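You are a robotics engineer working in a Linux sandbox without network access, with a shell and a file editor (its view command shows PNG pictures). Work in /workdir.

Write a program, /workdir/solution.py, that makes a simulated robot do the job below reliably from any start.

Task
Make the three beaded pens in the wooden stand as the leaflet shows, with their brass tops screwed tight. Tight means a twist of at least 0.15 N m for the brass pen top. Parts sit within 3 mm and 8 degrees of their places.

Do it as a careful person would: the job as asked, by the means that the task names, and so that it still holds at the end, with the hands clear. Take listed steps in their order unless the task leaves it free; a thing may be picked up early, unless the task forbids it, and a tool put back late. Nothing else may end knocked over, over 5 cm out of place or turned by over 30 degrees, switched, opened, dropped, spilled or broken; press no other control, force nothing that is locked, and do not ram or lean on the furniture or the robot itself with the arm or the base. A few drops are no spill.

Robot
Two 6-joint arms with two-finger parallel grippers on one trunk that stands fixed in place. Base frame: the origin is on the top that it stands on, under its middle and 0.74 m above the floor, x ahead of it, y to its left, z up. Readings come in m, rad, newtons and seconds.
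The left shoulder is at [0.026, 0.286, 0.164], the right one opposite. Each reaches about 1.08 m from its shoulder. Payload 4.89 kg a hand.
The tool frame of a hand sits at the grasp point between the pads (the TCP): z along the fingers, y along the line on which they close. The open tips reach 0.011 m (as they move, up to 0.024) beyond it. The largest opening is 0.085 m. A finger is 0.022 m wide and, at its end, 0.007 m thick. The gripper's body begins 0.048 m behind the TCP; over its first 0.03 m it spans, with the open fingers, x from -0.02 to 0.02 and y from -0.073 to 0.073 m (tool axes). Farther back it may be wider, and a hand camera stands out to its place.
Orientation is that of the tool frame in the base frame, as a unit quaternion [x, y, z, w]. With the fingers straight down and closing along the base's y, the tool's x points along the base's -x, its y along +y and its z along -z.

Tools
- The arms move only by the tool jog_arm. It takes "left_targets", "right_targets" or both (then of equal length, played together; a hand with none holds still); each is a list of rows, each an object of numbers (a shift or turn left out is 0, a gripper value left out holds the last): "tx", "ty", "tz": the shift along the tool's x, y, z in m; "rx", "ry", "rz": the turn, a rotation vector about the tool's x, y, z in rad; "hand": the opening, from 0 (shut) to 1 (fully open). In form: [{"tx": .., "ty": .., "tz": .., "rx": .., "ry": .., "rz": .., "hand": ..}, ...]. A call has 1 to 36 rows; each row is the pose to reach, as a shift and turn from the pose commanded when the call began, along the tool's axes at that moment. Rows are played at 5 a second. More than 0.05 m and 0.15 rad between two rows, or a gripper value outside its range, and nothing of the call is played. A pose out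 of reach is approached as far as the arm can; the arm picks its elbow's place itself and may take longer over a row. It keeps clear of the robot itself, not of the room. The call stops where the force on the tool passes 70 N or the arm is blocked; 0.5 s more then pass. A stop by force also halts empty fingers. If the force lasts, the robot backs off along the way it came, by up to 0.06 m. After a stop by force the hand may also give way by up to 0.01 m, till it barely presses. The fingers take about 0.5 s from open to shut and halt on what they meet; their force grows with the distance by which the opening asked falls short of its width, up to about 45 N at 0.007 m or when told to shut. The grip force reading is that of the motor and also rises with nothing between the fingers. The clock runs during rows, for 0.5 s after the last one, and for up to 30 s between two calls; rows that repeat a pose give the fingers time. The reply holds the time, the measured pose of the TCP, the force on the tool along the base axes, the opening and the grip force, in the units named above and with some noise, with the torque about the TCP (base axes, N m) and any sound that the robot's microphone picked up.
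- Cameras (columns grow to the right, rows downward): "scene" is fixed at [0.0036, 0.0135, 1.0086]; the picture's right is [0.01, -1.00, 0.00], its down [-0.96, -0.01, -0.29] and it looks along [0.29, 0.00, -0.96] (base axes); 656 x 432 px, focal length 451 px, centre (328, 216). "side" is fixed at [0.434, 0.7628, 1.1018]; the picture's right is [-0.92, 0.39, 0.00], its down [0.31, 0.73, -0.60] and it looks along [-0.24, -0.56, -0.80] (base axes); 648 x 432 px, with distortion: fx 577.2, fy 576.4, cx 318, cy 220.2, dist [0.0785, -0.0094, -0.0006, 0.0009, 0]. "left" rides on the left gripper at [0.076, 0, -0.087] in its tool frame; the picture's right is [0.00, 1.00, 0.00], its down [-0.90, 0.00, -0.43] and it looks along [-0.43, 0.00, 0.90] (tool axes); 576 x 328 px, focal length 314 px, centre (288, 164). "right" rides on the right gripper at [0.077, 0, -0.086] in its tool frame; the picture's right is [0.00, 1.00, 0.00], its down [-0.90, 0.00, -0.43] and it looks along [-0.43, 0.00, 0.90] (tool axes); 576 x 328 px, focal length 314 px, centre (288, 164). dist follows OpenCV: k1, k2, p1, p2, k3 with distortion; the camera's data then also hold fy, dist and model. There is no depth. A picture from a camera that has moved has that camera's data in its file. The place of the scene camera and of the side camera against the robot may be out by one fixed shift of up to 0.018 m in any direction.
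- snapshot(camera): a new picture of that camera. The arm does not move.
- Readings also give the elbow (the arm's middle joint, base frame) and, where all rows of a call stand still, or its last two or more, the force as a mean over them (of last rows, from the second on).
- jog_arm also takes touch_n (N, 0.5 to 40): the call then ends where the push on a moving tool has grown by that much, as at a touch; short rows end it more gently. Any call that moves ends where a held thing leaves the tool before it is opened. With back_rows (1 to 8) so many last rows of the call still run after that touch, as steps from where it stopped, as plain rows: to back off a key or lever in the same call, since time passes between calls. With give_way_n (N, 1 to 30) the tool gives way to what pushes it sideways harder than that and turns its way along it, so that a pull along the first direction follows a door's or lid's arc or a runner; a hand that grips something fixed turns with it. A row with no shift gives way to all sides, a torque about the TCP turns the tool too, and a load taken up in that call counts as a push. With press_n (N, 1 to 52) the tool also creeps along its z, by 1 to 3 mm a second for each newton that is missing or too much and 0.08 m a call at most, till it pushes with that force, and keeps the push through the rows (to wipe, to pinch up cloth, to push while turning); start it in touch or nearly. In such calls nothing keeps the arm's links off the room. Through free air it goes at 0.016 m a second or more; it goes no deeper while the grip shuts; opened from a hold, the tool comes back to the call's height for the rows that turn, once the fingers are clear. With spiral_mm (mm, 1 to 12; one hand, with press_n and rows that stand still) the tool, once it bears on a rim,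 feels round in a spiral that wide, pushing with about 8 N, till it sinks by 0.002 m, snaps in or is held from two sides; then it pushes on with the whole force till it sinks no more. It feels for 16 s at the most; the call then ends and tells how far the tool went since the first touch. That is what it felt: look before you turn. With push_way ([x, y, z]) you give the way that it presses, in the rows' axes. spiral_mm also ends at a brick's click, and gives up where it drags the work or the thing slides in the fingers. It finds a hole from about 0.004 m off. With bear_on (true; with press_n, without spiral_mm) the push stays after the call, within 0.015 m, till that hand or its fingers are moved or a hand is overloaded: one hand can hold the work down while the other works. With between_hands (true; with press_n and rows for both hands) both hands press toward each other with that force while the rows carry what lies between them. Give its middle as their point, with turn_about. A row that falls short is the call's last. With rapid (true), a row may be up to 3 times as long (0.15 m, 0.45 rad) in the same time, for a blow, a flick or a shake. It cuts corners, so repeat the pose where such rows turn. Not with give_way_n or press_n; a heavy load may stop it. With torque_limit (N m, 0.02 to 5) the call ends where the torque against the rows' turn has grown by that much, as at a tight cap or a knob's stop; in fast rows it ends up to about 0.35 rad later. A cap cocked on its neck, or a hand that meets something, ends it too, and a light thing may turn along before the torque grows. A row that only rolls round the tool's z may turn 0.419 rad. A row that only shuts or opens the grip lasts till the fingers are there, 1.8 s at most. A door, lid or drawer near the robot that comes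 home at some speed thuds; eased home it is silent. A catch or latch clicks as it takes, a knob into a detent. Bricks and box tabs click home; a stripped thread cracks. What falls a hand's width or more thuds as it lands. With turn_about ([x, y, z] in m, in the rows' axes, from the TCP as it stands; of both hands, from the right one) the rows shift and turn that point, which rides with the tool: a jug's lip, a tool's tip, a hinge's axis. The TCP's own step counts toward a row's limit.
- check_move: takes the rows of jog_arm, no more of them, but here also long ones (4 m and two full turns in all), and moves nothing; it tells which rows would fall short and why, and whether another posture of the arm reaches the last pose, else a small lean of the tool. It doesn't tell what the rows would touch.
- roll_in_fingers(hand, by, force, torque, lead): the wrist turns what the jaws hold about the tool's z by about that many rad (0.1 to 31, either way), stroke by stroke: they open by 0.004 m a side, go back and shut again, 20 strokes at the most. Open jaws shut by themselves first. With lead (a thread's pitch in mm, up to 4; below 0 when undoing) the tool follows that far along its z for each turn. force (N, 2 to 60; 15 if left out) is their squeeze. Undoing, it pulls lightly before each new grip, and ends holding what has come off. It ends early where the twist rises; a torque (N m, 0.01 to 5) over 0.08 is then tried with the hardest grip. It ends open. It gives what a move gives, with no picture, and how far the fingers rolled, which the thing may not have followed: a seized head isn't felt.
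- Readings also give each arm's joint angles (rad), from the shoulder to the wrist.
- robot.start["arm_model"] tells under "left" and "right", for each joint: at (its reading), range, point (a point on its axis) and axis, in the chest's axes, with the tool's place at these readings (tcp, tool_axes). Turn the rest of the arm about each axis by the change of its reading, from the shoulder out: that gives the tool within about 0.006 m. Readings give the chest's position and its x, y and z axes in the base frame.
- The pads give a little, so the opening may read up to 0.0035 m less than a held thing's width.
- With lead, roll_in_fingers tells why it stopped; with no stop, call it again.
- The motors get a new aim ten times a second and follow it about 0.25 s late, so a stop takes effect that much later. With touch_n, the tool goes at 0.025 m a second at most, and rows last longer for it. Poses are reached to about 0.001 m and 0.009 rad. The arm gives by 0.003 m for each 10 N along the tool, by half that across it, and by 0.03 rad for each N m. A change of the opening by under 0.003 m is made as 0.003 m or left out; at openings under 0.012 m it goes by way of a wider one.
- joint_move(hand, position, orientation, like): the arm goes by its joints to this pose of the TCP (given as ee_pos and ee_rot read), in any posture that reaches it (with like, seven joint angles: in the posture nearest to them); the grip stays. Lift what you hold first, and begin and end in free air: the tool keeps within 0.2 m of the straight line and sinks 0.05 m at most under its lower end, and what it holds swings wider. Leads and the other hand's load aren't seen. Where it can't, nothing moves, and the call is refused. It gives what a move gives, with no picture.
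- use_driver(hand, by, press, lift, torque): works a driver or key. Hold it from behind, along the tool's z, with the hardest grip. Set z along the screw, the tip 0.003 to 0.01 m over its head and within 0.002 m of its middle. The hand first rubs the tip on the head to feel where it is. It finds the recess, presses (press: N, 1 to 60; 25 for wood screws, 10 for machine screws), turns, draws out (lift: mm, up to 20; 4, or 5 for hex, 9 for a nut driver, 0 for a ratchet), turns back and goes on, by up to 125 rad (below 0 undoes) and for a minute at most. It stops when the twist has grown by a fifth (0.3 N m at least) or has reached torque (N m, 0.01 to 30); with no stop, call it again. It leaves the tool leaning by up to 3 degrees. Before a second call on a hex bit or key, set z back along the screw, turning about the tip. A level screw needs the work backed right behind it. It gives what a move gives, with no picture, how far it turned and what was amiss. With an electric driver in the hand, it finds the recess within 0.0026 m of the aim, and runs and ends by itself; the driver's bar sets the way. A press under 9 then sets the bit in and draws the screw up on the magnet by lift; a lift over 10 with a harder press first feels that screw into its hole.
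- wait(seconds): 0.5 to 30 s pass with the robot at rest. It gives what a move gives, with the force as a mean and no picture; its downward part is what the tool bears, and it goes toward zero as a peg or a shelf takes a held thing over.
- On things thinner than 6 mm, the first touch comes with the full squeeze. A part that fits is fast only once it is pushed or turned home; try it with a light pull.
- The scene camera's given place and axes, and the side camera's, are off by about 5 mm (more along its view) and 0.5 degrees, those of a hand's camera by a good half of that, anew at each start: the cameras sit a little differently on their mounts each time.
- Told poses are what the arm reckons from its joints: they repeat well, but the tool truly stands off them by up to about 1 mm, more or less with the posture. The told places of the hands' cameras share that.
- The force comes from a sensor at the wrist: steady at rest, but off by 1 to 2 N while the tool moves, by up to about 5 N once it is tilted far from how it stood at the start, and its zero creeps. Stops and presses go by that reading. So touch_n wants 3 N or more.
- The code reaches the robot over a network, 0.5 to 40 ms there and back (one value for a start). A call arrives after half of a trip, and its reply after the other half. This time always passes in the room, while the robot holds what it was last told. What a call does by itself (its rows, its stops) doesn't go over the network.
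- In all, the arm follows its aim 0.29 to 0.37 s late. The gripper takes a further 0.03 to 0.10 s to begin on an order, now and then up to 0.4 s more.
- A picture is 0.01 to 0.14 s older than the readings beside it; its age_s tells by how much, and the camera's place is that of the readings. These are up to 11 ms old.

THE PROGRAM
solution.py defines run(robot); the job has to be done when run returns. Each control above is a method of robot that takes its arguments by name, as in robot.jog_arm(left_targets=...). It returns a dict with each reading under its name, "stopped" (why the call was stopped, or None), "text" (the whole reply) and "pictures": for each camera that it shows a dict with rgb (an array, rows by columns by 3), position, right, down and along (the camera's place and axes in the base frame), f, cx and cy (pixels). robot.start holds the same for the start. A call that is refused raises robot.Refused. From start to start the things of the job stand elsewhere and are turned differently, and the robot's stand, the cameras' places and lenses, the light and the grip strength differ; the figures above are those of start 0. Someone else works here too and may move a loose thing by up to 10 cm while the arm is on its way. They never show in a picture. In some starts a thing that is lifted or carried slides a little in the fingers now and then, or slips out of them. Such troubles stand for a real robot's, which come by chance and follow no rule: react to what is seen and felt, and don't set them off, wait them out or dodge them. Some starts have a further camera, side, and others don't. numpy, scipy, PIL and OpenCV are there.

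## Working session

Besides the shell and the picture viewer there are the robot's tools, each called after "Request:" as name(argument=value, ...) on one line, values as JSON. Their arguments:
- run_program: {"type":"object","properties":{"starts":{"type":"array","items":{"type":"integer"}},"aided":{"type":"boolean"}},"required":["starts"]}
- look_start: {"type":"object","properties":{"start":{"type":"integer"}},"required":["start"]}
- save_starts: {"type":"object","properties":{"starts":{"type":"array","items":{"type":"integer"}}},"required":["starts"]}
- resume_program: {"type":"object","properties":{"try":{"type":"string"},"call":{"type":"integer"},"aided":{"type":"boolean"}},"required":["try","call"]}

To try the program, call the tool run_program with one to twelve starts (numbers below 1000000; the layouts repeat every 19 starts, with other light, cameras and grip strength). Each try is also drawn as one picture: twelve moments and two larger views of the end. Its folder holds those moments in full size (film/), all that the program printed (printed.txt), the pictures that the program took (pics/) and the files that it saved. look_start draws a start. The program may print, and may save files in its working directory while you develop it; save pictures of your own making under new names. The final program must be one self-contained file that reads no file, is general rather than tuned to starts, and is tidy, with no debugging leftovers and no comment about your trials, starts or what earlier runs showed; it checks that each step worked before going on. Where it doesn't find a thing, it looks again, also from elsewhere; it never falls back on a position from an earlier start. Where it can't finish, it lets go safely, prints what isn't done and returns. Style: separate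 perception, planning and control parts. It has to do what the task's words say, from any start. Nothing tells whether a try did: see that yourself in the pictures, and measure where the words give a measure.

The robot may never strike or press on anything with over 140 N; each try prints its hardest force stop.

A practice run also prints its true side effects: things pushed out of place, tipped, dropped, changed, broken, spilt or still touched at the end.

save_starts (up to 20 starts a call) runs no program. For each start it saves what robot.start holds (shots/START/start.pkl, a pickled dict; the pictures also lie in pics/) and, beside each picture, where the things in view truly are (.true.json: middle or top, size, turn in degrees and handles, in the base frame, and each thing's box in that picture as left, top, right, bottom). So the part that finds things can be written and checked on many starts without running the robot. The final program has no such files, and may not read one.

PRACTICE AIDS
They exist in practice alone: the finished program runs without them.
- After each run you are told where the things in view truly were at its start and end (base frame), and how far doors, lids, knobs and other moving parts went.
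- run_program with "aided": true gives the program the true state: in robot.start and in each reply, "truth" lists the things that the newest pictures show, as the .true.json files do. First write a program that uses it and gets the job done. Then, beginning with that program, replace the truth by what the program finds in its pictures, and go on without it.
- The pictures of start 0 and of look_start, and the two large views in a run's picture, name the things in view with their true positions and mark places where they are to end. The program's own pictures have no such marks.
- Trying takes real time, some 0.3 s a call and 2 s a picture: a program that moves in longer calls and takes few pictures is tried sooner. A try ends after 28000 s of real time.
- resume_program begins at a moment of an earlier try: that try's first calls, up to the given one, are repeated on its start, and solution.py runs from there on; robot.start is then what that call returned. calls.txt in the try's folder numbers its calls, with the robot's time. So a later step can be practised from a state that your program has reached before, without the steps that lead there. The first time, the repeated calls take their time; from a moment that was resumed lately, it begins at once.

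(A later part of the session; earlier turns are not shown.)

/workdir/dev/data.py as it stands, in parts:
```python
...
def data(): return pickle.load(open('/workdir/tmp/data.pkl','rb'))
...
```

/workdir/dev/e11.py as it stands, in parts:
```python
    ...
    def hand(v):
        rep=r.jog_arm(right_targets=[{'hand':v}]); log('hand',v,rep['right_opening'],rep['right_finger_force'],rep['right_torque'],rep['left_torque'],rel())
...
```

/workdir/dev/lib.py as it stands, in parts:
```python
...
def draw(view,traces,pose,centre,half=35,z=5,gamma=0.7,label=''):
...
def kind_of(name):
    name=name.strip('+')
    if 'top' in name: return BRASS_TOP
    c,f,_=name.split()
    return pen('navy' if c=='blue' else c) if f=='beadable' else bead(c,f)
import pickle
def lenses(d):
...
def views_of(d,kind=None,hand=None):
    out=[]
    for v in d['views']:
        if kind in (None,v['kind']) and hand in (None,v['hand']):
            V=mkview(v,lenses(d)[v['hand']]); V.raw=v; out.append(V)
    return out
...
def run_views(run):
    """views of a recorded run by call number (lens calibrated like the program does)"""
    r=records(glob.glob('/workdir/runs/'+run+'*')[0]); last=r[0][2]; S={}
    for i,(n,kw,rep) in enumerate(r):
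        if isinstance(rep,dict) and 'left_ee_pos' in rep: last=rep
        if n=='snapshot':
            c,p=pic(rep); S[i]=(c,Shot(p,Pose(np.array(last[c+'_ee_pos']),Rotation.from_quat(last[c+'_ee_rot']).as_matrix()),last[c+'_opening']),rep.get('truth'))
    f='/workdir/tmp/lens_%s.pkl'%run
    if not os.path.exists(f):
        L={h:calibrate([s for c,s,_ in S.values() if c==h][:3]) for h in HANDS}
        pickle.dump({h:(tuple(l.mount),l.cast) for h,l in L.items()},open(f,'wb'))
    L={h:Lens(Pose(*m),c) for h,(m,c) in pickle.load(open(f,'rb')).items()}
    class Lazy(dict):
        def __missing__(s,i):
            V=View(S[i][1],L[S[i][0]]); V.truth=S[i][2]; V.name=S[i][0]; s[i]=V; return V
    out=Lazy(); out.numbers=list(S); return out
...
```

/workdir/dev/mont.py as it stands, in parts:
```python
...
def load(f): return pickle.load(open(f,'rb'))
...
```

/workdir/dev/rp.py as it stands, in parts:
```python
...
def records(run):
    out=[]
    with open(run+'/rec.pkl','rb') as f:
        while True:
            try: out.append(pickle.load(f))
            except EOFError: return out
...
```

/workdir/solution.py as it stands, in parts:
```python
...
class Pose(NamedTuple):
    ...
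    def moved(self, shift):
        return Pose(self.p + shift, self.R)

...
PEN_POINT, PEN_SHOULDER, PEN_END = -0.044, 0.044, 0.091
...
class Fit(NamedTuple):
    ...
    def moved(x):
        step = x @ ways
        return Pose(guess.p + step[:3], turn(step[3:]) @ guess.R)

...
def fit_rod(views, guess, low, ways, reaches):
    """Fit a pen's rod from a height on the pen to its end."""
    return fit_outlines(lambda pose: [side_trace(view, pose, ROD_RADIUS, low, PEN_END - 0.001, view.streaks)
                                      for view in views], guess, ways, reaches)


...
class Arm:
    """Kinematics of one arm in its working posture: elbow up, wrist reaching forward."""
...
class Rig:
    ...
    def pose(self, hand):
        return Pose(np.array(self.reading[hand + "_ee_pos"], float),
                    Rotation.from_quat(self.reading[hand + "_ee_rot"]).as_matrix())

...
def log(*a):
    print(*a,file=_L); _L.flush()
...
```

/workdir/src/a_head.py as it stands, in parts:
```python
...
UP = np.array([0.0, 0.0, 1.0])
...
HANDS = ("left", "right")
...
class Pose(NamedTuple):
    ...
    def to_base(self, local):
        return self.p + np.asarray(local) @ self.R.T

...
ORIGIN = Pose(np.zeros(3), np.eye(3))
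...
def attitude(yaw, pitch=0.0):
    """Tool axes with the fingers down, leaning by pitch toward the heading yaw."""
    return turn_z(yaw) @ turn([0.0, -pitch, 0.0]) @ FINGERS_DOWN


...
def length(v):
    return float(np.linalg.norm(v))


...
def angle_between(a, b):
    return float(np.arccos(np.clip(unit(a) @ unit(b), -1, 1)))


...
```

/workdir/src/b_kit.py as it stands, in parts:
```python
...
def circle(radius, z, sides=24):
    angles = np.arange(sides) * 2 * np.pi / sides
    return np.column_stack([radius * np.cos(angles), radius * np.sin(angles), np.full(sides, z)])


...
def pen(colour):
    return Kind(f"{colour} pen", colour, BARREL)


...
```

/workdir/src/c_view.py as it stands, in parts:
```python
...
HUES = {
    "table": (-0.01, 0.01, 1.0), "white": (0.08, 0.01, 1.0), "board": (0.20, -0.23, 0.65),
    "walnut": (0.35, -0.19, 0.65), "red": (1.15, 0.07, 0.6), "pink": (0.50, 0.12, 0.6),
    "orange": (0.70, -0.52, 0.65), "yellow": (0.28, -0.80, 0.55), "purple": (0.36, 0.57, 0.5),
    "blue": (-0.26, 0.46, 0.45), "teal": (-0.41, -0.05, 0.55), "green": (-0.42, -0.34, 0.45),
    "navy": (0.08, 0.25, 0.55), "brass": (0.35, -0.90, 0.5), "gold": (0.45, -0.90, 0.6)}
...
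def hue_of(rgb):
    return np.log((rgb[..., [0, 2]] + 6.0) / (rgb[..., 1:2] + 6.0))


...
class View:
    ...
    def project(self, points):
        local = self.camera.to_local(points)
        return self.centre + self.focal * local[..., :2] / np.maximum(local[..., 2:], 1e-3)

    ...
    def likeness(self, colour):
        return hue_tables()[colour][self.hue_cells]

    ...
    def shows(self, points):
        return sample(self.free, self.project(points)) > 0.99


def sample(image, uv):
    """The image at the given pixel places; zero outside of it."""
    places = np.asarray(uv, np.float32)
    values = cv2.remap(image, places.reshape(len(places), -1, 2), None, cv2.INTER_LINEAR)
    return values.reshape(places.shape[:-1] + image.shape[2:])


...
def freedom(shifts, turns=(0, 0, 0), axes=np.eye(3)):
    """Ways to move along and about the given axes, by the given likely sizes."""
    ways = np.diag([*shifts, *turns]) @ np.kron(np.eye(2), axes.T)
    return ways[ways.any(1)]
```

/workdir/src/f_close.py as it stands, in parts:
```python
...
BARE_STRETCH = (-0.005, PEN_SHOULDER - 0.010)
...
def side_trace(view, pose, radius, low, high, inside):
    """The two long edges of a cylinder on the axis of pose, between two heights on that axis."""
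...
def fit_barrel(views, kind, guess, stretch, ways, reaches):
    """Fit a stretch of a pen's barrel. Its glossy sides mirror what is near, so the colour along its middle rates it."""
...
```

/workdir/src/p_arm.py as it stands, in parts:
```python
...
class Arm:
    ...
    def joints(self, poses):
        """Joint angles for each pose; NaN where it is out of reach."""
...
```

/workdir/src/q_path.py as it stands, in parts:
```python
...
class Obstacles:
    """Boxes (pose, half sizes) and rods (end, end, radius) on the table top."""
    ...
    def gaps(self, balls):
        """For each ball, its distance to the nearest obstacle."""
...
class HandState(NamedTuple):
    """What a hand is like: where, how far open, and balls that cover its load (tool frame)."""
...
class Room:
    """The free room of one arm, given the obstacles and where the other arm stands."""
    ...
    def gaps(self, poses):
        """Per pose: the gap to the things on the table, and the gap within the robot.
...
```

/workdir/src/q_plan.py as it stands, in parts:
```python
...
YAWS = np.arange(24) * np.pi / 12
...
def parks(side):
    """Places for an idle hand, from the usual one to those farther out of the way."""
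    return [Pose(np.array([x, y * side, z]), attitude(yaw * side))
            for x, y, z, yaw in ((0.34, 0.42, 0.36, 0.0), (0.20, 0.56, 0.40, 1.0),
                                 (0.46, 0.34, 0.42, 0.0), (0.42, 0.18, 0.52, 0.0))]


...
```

```bash
cd /workdir && python3 - <<'E'
import sys; sys.path.insert(0,'dev')
from lib import *
V=run_views('023_start13')
ims=[]
for i in (34,60,106,164):
    v=V[i]; k=pen('gold' if i==34 else 'pink'); p=Pose(np.array([.3898,-.2999 if i==34 else -.18,.052]),np.eye(3))
    fit=fit_barrel([v],k,p,BARE_STRETCH,freedom([0,0.002,0],axes=v.hand.R),(8,4,2))
    mid=p.to_base(np.outer(np.linspace(*BARE_STRETCH,16),UP))
    print(i,fit.hits,fit.seen,v.project(mid)[[0,-1]].round(),sample(v.likeness(k.colour),v.project(mid)).round(1),sample(v.rgb,v.project(mid))[::4].round())
    ims.append(draw(v,[side_trace(v,fit.pose,.005,*BARE_STRETCH,None)],fit.pose,p.p+.02*UP,half=60,z=3,label=str(i)))
cv2.imwrite('tmp/a.png',np.hstack(ims)[...,::-1])
E
```

```text
34 13.056856155395508 16 [[285. 128.]
 [284. 148.]] [1.  1.  1.  1.  1.  1.  1.  1.  1.  1.  1.  1.  1.  0.2 0.  0. ] [[150. 101.  42.]
 [151. 101.  40.]
 [148.  99.  35.]
 [147. 100.  45.]]
60 4.66855001449585 16 [[283. 129.]
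 [283. 148.]] [0.3 0.3 0.3 0.4 0.5 0.5 0.5 0.4 0.4 0.4 0.5 0.3 0.  0.  0.  0. ] [[ 99.  62.  54.]
 [100.  62.  56.]
 [ 96.  58.  51.]
 [ 96.  62.  47.]]
106 4.416728973388672 16 [[283. 128.]
 [282. 148.]] [0.3 0.3 0.4 0.4 0.5 0.5 0.4 0.4 0.5 0.4 0.4 0.3 0.  0.  0.  0. ] [[117.  74.  65.]
 [119.  74.  67.]
 [116.  72.  65.]
 [120.  81.  65.]]
164 9.057682037353516 16 [[286. 128.]
 [285. 147.]] [0.7 0.7 0.7 0.8 0.8 0.8 0.8 0.8 0.8 0.8 0.8 0.6 0.  0.  0.  0. ] [[114.  71.  67.]
 [115.  73.  68.]
 [115.  74.  70.]
 [122.  84.  72.]]
```

View /workdir/tmp/a.png

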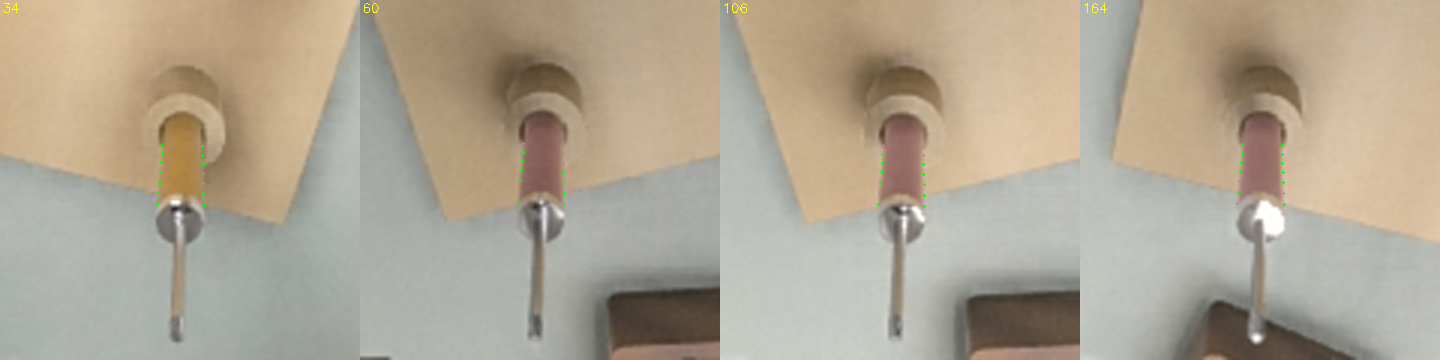

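```bash
cd /workdir && cat > tmp/hp.py <<'E'
import sys; sys.path.insert(0,'dev')
from lib import *
rows=[]
def add(v,cast,T,tag):
    for t in T:
        if 'beadable' not in t['name'] or (t.get('tilt') or 0)>3: continue
        c=np.array(t['centre'])
        if abs(c[2]-.0755)>.003: continue
        pts=c*[1,1,0]+np.outer(np.linspace(.046,.062,5),UP)
        d=v.camera.p-pts[2]
        if length(d)>.3 or not v.shows(pts).all(): continue
        rgb=np.median(sample(v.rgb,v.project(pts)),0)
        rows.append((t['name'].split()[0],*(hue_of(rgb)-cast),np.degrees(angle_between(d,UP)),tag))
for run in ['021_start0','023_start13','023_start2','023_start4','023_start16']:
    V=run_views(run); L=pickle.load(open('tmp/lens_%s.pkl'%run,'rb'))
    for i in V.numbers:
        v=V[i]; add(v,L[v.name][1],v.truth or [],(run,i)); del V[i]
for k,d in data().items():
    for v in views_of(d,'close'): add(v,lenses(d)[v.raw['hand']].cast,d['T'].values(),k)
pickle.dump(rows,open('tmp/hp.pkl','wb'))
im=np.full((800,800,3),255,np.uint8)
px=lambda a,b:(int(300+a*400),int(300-b*400))
for n,a,b,ang,tag in rows: cv2.circle(im,px(a,b),2 if ang<25 else 3,dict(pink=(255,0,255),gold=(0,160,200),blue=(200,0,0))[n],-1 if ang>=25 else 1)
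for n,(a,b,_) in HUES.items(): cv2.drawMarker(im,px(a,b),(0,0,0),0,8); cv2.putText(im,n,px(a+.01,b+.01),0,.45,(0,0,0))
cv2.imwrite('tmp/a.png',im); print(len(rows))
E
time python3 tmp/hp.py
```

```text
444
real	0m11.003s
user	0m9.779s
sys	0m1.016s
```

View /workdir/tmp/a.png

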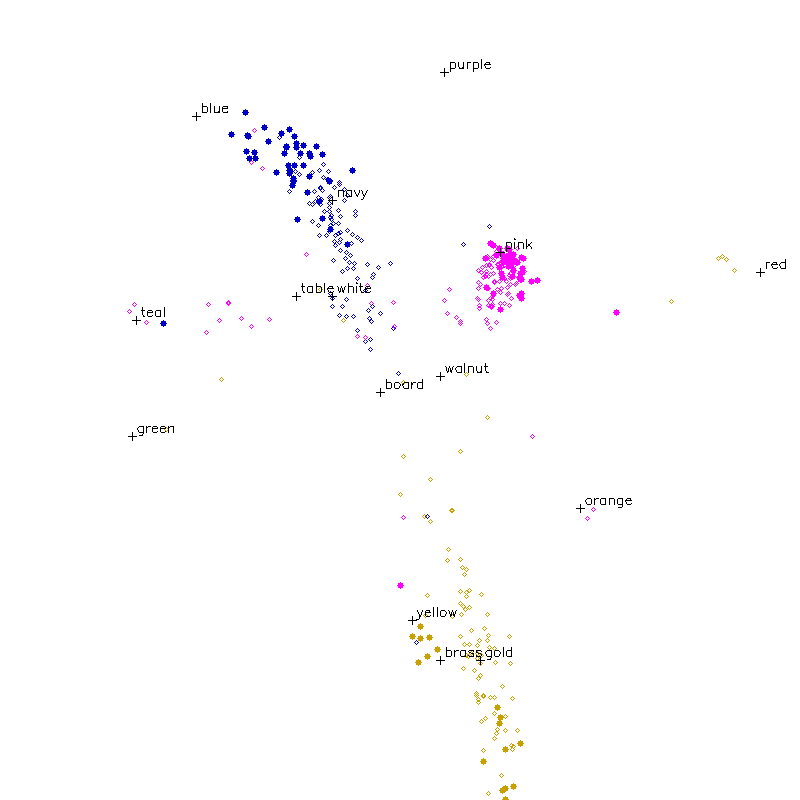

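```bash
cd /workdir && for d in runs/023* runs/021*; do echo $d $(stat -c '%y' $d/solution.py $d/log.txt $d/film.png | cut -c12-19) $(tail -1 $d/log.txt); done; python3 - <<'E'
import sys,re; sys.path.insert(0,'dev')
from lib import *
for run in ['021_start0','023_start13','023_start2','023_start4','023_start16']:
    V=run_views(run); L=open('runs/%s/log.txt'%run).read().split('\n')
    for j,l in enumerate(L):
        m=re.search(r'study_pen (\w+) pen \[(\S+) (\S+) ',l)
        if m and 'shift_of' in L[j+2]:
            i=int(re.search(r'#(\d+)',L[j+2])[1]); v=V[i]; p=Pose(np.array([float(m[2]),float(m[3]),52])/1000,np.eye(3))
            w=freedom([0,0.002,0],axes=v.hand.R)
            a=fit_barrel([v],pen(m[1]),p,(-0.005,0.02),w,(8,4,2)); b=fit_rod([v],p,PEN_SHOULDER+.008,w,(8,4,2)); c=fit_rod([v],p.moved(v.hand.R[:,1]*.02),PEN_SHOULDER+.008,w,(8,4,2))
            print(run,i,m[1],'%.2f %.2f  rod %.2f %.2f  off %.2f'%(a.support,1000*(a.pose.p-p.p)@v.hand.R[:,1],b.support,1000*(b.pose.p-p.p)@v.hand.R[:,1],c.support))
E
python3 - <<'E'
import sys; sys.path.insert(0,'/workdir/dev')
from lib import *
s=records('/workdir/runs/021_start0')[0][2]
a=Arm('left',s); print(a.limits,a.insets,a.upper,a.fore,a.wrist,a.tool)
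E
```

```text
runs/023_start13 07:28:38 08:30:30 00:00:00 END calls 846 t 1525
runs/023_start16 07:28:37 07:33:26 00:00:00 END calls 123 t 206
runs/023_start2 07:28:37 07:46:00 00:00:00 END calls 503 t 789
runs/023_start4 07:28:38 07:35:58 00:00:00 END calls 182 t 297
runs/021_start0 05:26:43 06:32:17 00:00:00 END calls 731 t 1290
021_start0 36 gold 0.99 -0.14  rod 0.72 0.03  off 0.01
021_start0 62 pink 0.89 -0.07  rod 0.66 0.00  off 0.27
021_start0 88 navy 0.96 -0.45  rod 0.61 -0.30  off 0.02
023_start13 34 gold 0.99 -0.03  rod 0.81 -0.09  off 0.01
023_start13 60 pink 0.40 -0.04  rod 0.90 -0.17  off 0.06
023_start13 106 pink 0.37 0.23  rod 0.88 -0.06  off 0.04
023_start13 164 pink 0.76 0.01  rod 0.72 -0.23  off 0.03
023_start13 190 navy 0.87 -0.01  rod 0.87 0.36  off 0.01
023_start2 36 gold 0.92 -0.19  rod 0.89 -0.14  off 0.06
023_start2 62 pink 0.54 0.10  rod 0.78 -0.07  off 0.03
023_start2 88 navy 0.44 -0.17  rod 0.90 0.36  off 0.02
023_start2 134 navy 0.12 0.03  rod 0.90 -0.04  off 0.23
023_start2 192 navy 0.96 -0.25  rod 0.85 0.11  off 0.00
023_start4 33 gold 0.99 -0.03  rod 0.77 -0.11  off 0.01
023_start4 59 pink 0.92 -0.37  rod 0.56 -0.23  off 0.30
023_start16 60 pink 0.78 -0.08  rod 0.79 -0.06  off 0.01
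023_start16 86 navy 0.96 0.16  rod 0.86 0.14  off 0.07
[[-2.96706  2.96706]
 [-1.65806  1.95477]
 [ 0.03491  2.86234]
 [-1.15192  4.76475]
 [-2.96706  2.96706]
 [-3.05433  3.05433]] [0.         0.13796094 0.13796094 0.00704205 0.00698888 0.13403526
 0.13403755] 0.4250556487282507 0.3920301100339382 0.1001187794310159 0.24199999999999994
```

```bash
cd /workdir && cat > tmp/map.py <<'E'
import sys; sys.path.insert(0,'dev')
from lib import *
s=records('/workdir/runs/021_start0')[0][2]
arms={h:Arm(h,s) for h in HANDS}
ob=Obstacles()
cands=[(0.34,0.42,0.36,0),(0.20,0.56,0.40,1.0),(0.46,0.34,0.42,0),(0.42,0.18,0.52,0),(0.30,0.20,0.60,0),(0.26,0.14,0.62,-.5),(0.0,0.72,0.36,1.57),(-0.15,0.66,0.36,2.4)]
xs=np.arange(.10,.33,.03); ys=np.arange(.08,.50,.03)
def best(hand,park):
    room=Room(arms,hand,HandState(ORIGIN,.02),HandState(park,.04),ob)
    M=np.zeros((len(xs),len(ys)))
    for i,x in enumerate(xs):
        for j,y in enumerate(ys):
            P=[Pose(np.array([x,y,z]),attitude(w)) for w in YAWS for z in (.03,.08)]
            M[i,j]=np.sort(room.gaps(P)[1].reshape(-1,2).min(1))[-4]
    return M
def show(M):
    for i in range(len(xs)): print('%.2f '%xs[i]+' '.join('%3d'%min(m*1000,99) if m>0 else '  .' for m in M[i]))
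print('     '+' '.join('%3d'%round(y*100) for y in ys))
print('left own'); show(best('left',parks(-1)[0]))
for c in cands:
    p=Pose(np.array(c[:3]),attitude(c[3])); print(c,arms['left'].joints([p]).round(2))
    if c in cands[1:2]: continue
    show(best('right',p))
E
python3 tmp/map.py
```

```text
       8  11  14  17  20  23  26  29  32  35  38  41  44  47
left own
0.10   7  27  40  17   .   .   .   .   .   .   .   .   .   .
0.13  25  39  44  22   1   .   .   .   .   .   .   .   .   .
0.16  39  57  51  29   9   .   .   .   .   .   .   .   .   .
0.19  65  80  60  39  19   1   .   .   .   .   .   .   .   .
0.22  92  93  71  51  32  14   .   .   .   .   .   .   .   .
0.25  99  99  84  64  46  29  14   1   .   .   .   .   .   .
0.28  99  99  99  80  62  46  32  19   9   1   .   .   .   .
0.31  99  99  99  97  80  64  51  39  30  22  18  15  16  19
(0.34, 0.42, 0.36, 0) [[-0.5  -0.59  1.94  1.35  1.57 -0.5 ]]
0.10   7  26  21   .   .   .   .   .   .   .   .   .   .   .
0.13  25  37  19   .   .   .   .   .   .   .   .   .   .   .
0.16  39  47  24   .   .   .   .   .   .   .   .   .   .   .
0.19  62  58  33   7   .   .   .   .   .   .   .   .   .   0
0.22  88  70  45  23   .   .   .   .   .   .   .   .   2   7
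0.25  99  85  63  40  23   7   .   .   .   6  16  13  14  11
0.28  99  99  82  62  45  34  24  21  21   3   .   0   .   .
0.31  99  99  99  85  70  59  53  32   5   .   .   .   .   .
(0.2, 0.56, 0.4, 1.0) [[-1.53 -0.79  1.89  1.09  1.57 -0.53]]
(0.46, 0.34, 0.42, 0) [[-0.14 -0.23  1.59  1.35  1.57 -0.14]]
0.10   7  24   9   .   .   .   .   .   .   .   .   .   .   .
0.13  25  34  16   .   .   .   .   .   .   .   .   .   .   .
0.16  39  48  26   6   .   .   .   .   .   .   .   .   .   .
0.19  62  66  44  21   5   .   .   .   .   .   .   .   .   0
0.22  89  84  63  46  29  18  15  14  16  20  14  15  23   7
0.25  99  99  87  69  57  46  42  44  44  44  39  41  32  13
0.28  99  99  99  95  83  75  71  72  73  68  65  53  40   .
0.31  99  99  99  99  99  99  99  95  88  83  73  60  44   .
(0.42, 0.18, 0.52, 0) [[ 0.27 -0.09  1.2   1.11  1.57  0.27]]
0.10   7  24  28   9   .   .   .   .   .   .   .   .   .   .
0.13  25  38  45  25   9   .   .   .   .   .   .   .   .   .
0.16  39  57  65  49  31  20  10   4   .   .   .   .   .   .
0.19  62  79  90  72  59  49  39  32  24  13   4   .   4   0
0.22  89  99  99  98  86  77  69  60  51  42  33  28  23   7
0.25  99  99  99  99  99  99  97  86  75  64  54  44  32  13
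0.28  99  99  99  99  99  99  99  94  84  74  65  53  40   .
0.31  99  99  99  99  99  99  99  99  93  83  73  61  48   .
(0.3, 0.2, 0.6, 0) [[ 0.32 -0.22  1.06  0.83  1.57  0.32]]
0.10   7  24  30  14   .   .   .   .   .   .   .   .   .   .
0.13  25  38  50  30  14   3   .   .   .   .   .   .   .   .
0.16  39  57  70  55  38  26  15   7   .   .   .   .   .   .
0.19  62  80  93  79  66  54  44  34  26  15   4   0   4   0
0.22  89  99  99  99  93  81  73  63  52  43  33  28  23   7
0.25  99  99  99  99  99  99  97  86  75  64  54  44  32  13
0.28  99  99  99  99  99  99  99  94  84  74  65  53  40   .
0.31  99  99  99  99  99  99  99  99  93  83  73  61  48   .
(0.26, 0.14, 0.62, -0.5) [[ 0.55 -0.14  0.93  0.78  1.57  0.05]]
0.10   7  26  30  40  25   5   .   .   .   .   .   .   .   .
0.13  25  39  54  64  46  30  16   .   .   .   .   .   .   .
0.16  39  57  77  87  71  56  40  26   7   .   .   .   .   .
0.19  62  80  97  99  96  81  65  47  34  15   4   1   4   0
0.22  89  99  99  99  99  99  89  73  56  43  33  28  23   7
0.25  99  99  99  99  99  99  97  86  75  64  54  44  32  13
0.28  99  99  99  99  99  99  99  94  84  74  65  53  40   .
0.31  99  99  99  99  99  99  99  99  93  83  73  61  48   .
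(0.0, 0.72, 0.36, 1.57) [[-2.22 -0.52  1.91  1.39  1.57 -0.65]]
0.10   7  26  30  42  59  61  33   4   .   .   .   .   .   .
0.13  25  39  54  64  66  59  43  15   .   .   .   .   .   .
0.16  39  57  77  70  58  51  50  34  10   .   .   .   .   .
0.19  62  80  83  68  56  49  46  21   .   .   .   .   .   .
0.22  89  99  86  70  59  52  36   8   .   .   .   .   .   .
0.25  99  99  93  78  67  58  32   3   .   .   .   .   .   .
0.28  99  99  99  90  77  58  32   6   .   .   .   .   .   .
0.31  99  99  99  99  85  62  38  15   .   .   .   .   .   .
(-0.15, 0.66, 0.36, 2.4) [[-2.72 -0.48  1.9   1.41  1.57 -0.32]]
0.10   7  26  30  42  59  61  33   4   .   .   .   .   .   .
0.13  25  39  54  64  79  70  43  15   .   .   .   .   .   .
0.16  39  57  77  87  99  82  56  34  10   .   .   .   .   .
0.19  62  80  97  99  99  94  74  52  34  15   4   .   .   .
0.22  89  99  99  99  99  89  74  63  56  43  16   .   .   .
0.25  99  99  99  99  99  88  73  62  56  44  15   .   .   .
0.28  99  99  99  99  99  92  77  66  60  50  22   .   .   .
0.31  99  99  99  99  99  99  85  75  70  61  36  13   .   .
```

```bash
cd /workdir && cat tmp/pl3.py | head -60; python3 - <<'E'
import sys; sys.path.insert(0,'/workdir/dev')
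from lib import *
D=data()
for k in sorted(D): print(k,len(D[k]['T']),end='; ')
for n,t in D[13]['T'].items(): print(n,{a:b for a,b in t.items() if a not in('name','box')})
E
```

```text
import sys; sys.path.insert(0,'tmp'); sys.path.insert(0,'dev')
from pl import *
for k in map(int,sys.argv[1:]):
    d=D[k]; d['k']=k; sc=true_scene(d); arms={h:Arm(h,d['start']) for h in HANDS}; s='%2d '%k; t0=time.time()
    order=[(i,RECIPE[i][0]) for i in range(3)]+[(i,RECIPE[i][1][l]) for l in range(3) for i in range(3)]+[(i,BRASS_TOP) for i in range(3)]
    pres={h:parks(arms[h].side)[0] for h in HANDS}
    for i,K in order:
        th=[t for t in sc.loose if t.kind==K][0]; R=reaches(arms,sc,th,pres)
        sc.loose.remove(th)
        if not R: s+='-- '; sc.stacks[i].append(K); continue
        h,pk,g=R[0]; j=[length(p.p-pk.p)<1e-6 for p in parks(arms[other(h)].side)].index(True)
        s+='%s%d%s%.1f'%(h[0],j,':' if th.upright else '*',g.cost)
        if th.upright:
            held=Thing(K,g.pose.inverse().carry(th.pose))
            z=.052 if K.shape is BARREL else .052+stack_height(sc.stacks[i][1:])+K.shape.half
            room=Room(arms,h,HandState(g.pose,K.shape.width+.007),HandState(parks(arms[other(h)].side)[0],.03),obstacles_of(sc,[i]))
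            n=len(placing_yaws(room,held,sc.socket(i)*[1,1,0]+z*UP,.08,g.pose))
            if n<8: s+='(%d)'%n
        s+=' '; sc.stacks[i].append(K)
    t1=time.time()
    for i in range(3):
        T=teamworks(arms,sc,i); s+='| %d'%len(T)+(' %s %.1f'%(T[0].holder[0],T[0].yaws[0]-T[0].yaws[1]) if T else '')
    print(s,'t%.0f %.0f'%(t1-t0,time.time()-t1),flush=True)
0 16; 1 16; 2 16; 3 16; 4 16; 5 16; 6 16; 7 16; 8 16; 9 16; 10 16; 11 16; 12 16; 13 16; 14 16; 15 16; 16 16; 17 16; 18 16; wooden pen stand {'centre': [0.374, -0.006, 0.02], 'size': [0.2, 0.07, 0.04], 'yaw': -102.0, 'tilt': 0, 'foot_top_z': [0.0, 0.04]}
red round bead {'centre': [0.35, 0.28, 0.021], 'size': [0.018, 0.017, 0.016], 'yaw': -90.0, 'tilt': 0, 'foot_top_z': [0.013, 0.029]}
white disc bead {'centre': [0.405, 0.22, 0.018], 'size': [0.024, 0.023, 0.01], 'yaw': -90.0, 'tilt': 0, 'foot_top_z': [0.013, 0.023]}
green faceted bead {'centre': [0.197, 0.205, 0.007], 'size': [0.023, 0.02, 0.014], 'yaw': -112.0, 'tilt': 0, 'foot_top_z': [0.0, 0.014]}
gold beadable pen {'centre': [0.39, -0.3, 0.075], 'size': [0.01, 0.01, 0.135], 'yaw': -90.0, 'tilt': 0, 'foot_top_z': [0.008, 0.143]}
teal faceted bead {'centre': [0.279, 0.087, 0.007], 'size': [0.023, 0.02, 0.014], 'yaw': -89.0, 'tilt': 0, 'foot_top_z': [0.0, 0.014]}
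blue round bead {'centre': [0.246, 0.33, 0.008], 'size': [0.018, 0.017, 0.016], 'yaw': 163.0, 'tilt': 0, 'foot_top_z': [0.0, 0.016]}
orange disc bead {'centre': [0.405, 0.28, 0.018], 'size': [0.024, 0.023, 0.01], 'yaw': -90.0, 'tilt': 0, 'foot_top_z': [0.013, 0.023]}
pink beadable pen {'centre': [0.39, -0.18, 0.075], 'size': [0.01, 0.01, 0.135], 'yaw': -90.0, 'tilt': 0, 'foot_top_z': [0.008, 0.143]}
yellow disc bead {'centre': [0.295, 0.28, 0.018], 'size': [0.024, 0.023, 0.01], 'yaw': -90.0, 'tilt': 0, 'foot_top_z': [0.013, 0.023]}
purple faceted bead {'centre': [0.464, 0.215, 0.007], 'size': [0.023, 0.02, 0.014], 'yaw': 29.0, 'tilt': 0, 'foot_top_z': [0.0, 0.014]}
pink round bead {'centre': [0.333, 0.337, 0.016], 'size': [0.018, 0.017, 0.016], 'yaw': 162.0, 'tilt': 0, 'foot_top_z': [0.008, 0.024]}
blue beadable pen {'centre': [0.39, -0.24, 0.075], 'size': [0.01, 0.01, 0.135], 'yaw': -90.0, 'tilt': 0, 'foot_top_z': [0.008, 0.143]}
brass pen top {'centre': [0.357, 0.146, 0.008], 'size': [0.016, 0.016, 0.016], 'yaw': 151.0, 'tilt': 0, 'foot_top_z': [0.0, 0.017]}
brass pen top+ {'centre': [0.349, -0.245, 0.016], 'size': [0.016, 0.016, 0.016], 'yaw': 98.0, 'tilt': 0, 'foot_top_z': [0.008, 0.025]}
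brass pen top++ {'centre': [0.298, -0.205, 0.016], 'size': [0.016, 0.016, 0.016], 'yaw': 39.0, 'tilt': 180, 'foot_top_z': [0.008, 0.025]}
```

```bash
cd /workdir && cat tmp/pl.py | head -40; python3 - <<'E'
import sys; sys.path.insert(0,'/workdir/dev')
from lib import *
r=records('/workdir/runs/023_start13')
print(r[50][2].keys() if isinstance(r[50][2],dict) else r[50])
print(r[47][2]['text'][-700:])
E
cat runs/023_start13/printed.txt | tail -5; tail -5 runs/023_start13/calls.txt | cut -c1-200
```

```text
import sys,time; sys.path.insert(0,'dev')
from lib import *
np.set_printoptions(suppress=True,precision=1,linewidth=170)
D=data()
def true_scene(d):
    import os
    f='tmp/scene%s.pkl'%d['k']
    if not os.path.exists(f):
        sc=Scene(); sc.take_in(survey_views(d))
        pickle.dump((tuple(sc.leaflet),tuple(sc.stand),[(tuple(b.pose),b.pegs,b.holders) for b in sc.boards]),open(f,'wb'))
    l,s,bs=pickle.load(open(f,'rb')); sc=Scene(); sc.leaflet=Pose(*l); sc.stand=Pose(*s); sc.boards=[Board(Pose(*p),a,b) for p,a,b in bs]
    for n,t in d['T'].items():
        if 'stand' in n: continue
        K=kind_of(n); c=np.array(t['centre']); tilt=t['tilt'] if K is BRASS_TOP else min(t['tilt'],180-t['tilt'])
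        if K.shape is BARREL: c[2]=.052
        th=Thing(K,Pose(c,turn_z(np.radians(t['yaw']+90))@turn([0,np.radians(tilt),0]))); sc.settle(th); sc.loose.append(th)
    return sc
if __name__=='__main__':
  for k in sorted(D):
    d=D[k]; d['k']=k; sc=true_scene(d); arms={h:Arm(h,d['start']) for h in HANDS}; s='%2d '%k; t0=time.time()
    order=[(i,RECIPE[i][0]) for i in range(3)]+[(i,RECIPE[i][1][l]) for l in range(3) for i in range(3)]+[(i,BRASS_TOP) for i in range(3)]
    for i,K in order:
        th=[t for t in sc.loose if t.kind==K][0]; G=clear_grasps(sc,th); best=(99,'--')
        for h in HANDS:
          for j,pk in enumerate(parks(arms[other(h)].side)):
            for g in G:
                if g.cost+j*.3>=best[0]: break
                room=Room(arms,h,HandState(g.pose,g.opening),HandState(pk,.03),obstacles_of(sc,[th]))
                if room.clearance(line(g.pose,g.pose.moved(g.back)))>.0003: best=(g.cost+j*.3,h[0]+str(j),g,h,room); break
        s+='%s%s%.1f'%(best[1],'' if th.upright else '*',best[0])
        sc.loose.remove(th)
        if len(best)>2 and th.upright:
            _,_,g,h,room=best; held=Thing(K,g.pose.inverse().carry(th.pose))
            z=.052 if K.shape is BARREL else .052+stack_height(sc.stacks[i][1:])+K.shape.half
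            room=Room(arms,h,HandState(g.pose,K.shape.width+.007),HandState(parks(arms[other(h)].side)[0],.03),obstacles_of(sc,[i]))
            n=len(placing_yaws(room,held,sc.socket(i)*[1,1,0]+z*UP,.08,g.pose))
            if n<6: s+='(%d)'%n
        s+=' '; sc.stacks[i].append(K)
    for i in range(3):
        T=teamworks(arms,sc,i); s+='| %d'%len(T)+(' %s %.1f'%(T[0].holder[0],T[0].yaws[0]-T[0].yaws[1]) if T else '')
dict_keys(['stopped', 'text', 'taken', 'truth', 'pictures'])
3, 0.001]
left_contact_force: [0.3, -0.3, 0.7]
left_torque: [0.07, 0.04, 0.0]
left_opening: 0.0405
left_finger_force: 0.0
left_joint angles: [-0.504, -0.592, 0.0, 1.944, 1.353, 1.566, -0.499]
left_elbow: [-0.1441, 0.2989, 0.5171]
right_ee_pos: [0.3874, 0.0587, 0.1013]
right_ee_rot: [0.258, 0.966, -0.001, -0.001]
right_contact_force: [0.2, -0.5, 3.1]
right_torque: [0.03, 0.1, -0.02]
right_opening: 0.0099
right_finger_force: 38.5
right_joint angles: [0.737, 0.339, 0.0, 1.831, 2.166, 1.569, 1.26]
right_elbow: [0.16, -0.3198, 0.5651]
right joints allow a turn about the tool's z of: [1.745, -4.189]
chest position: [-0.0, -0.0, 0.164]
chest axes: [[1.0, 0.0, 0.0], [0.0, 1.0, 0.0], [0.0, 0.0, 1.0]]
842 1519.6 s jog_arm
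843 1519.6 s snapshot
844 1522.0 s jog_arm
845 1522.1 s check_move
846 1525.4 s jog_arm
```

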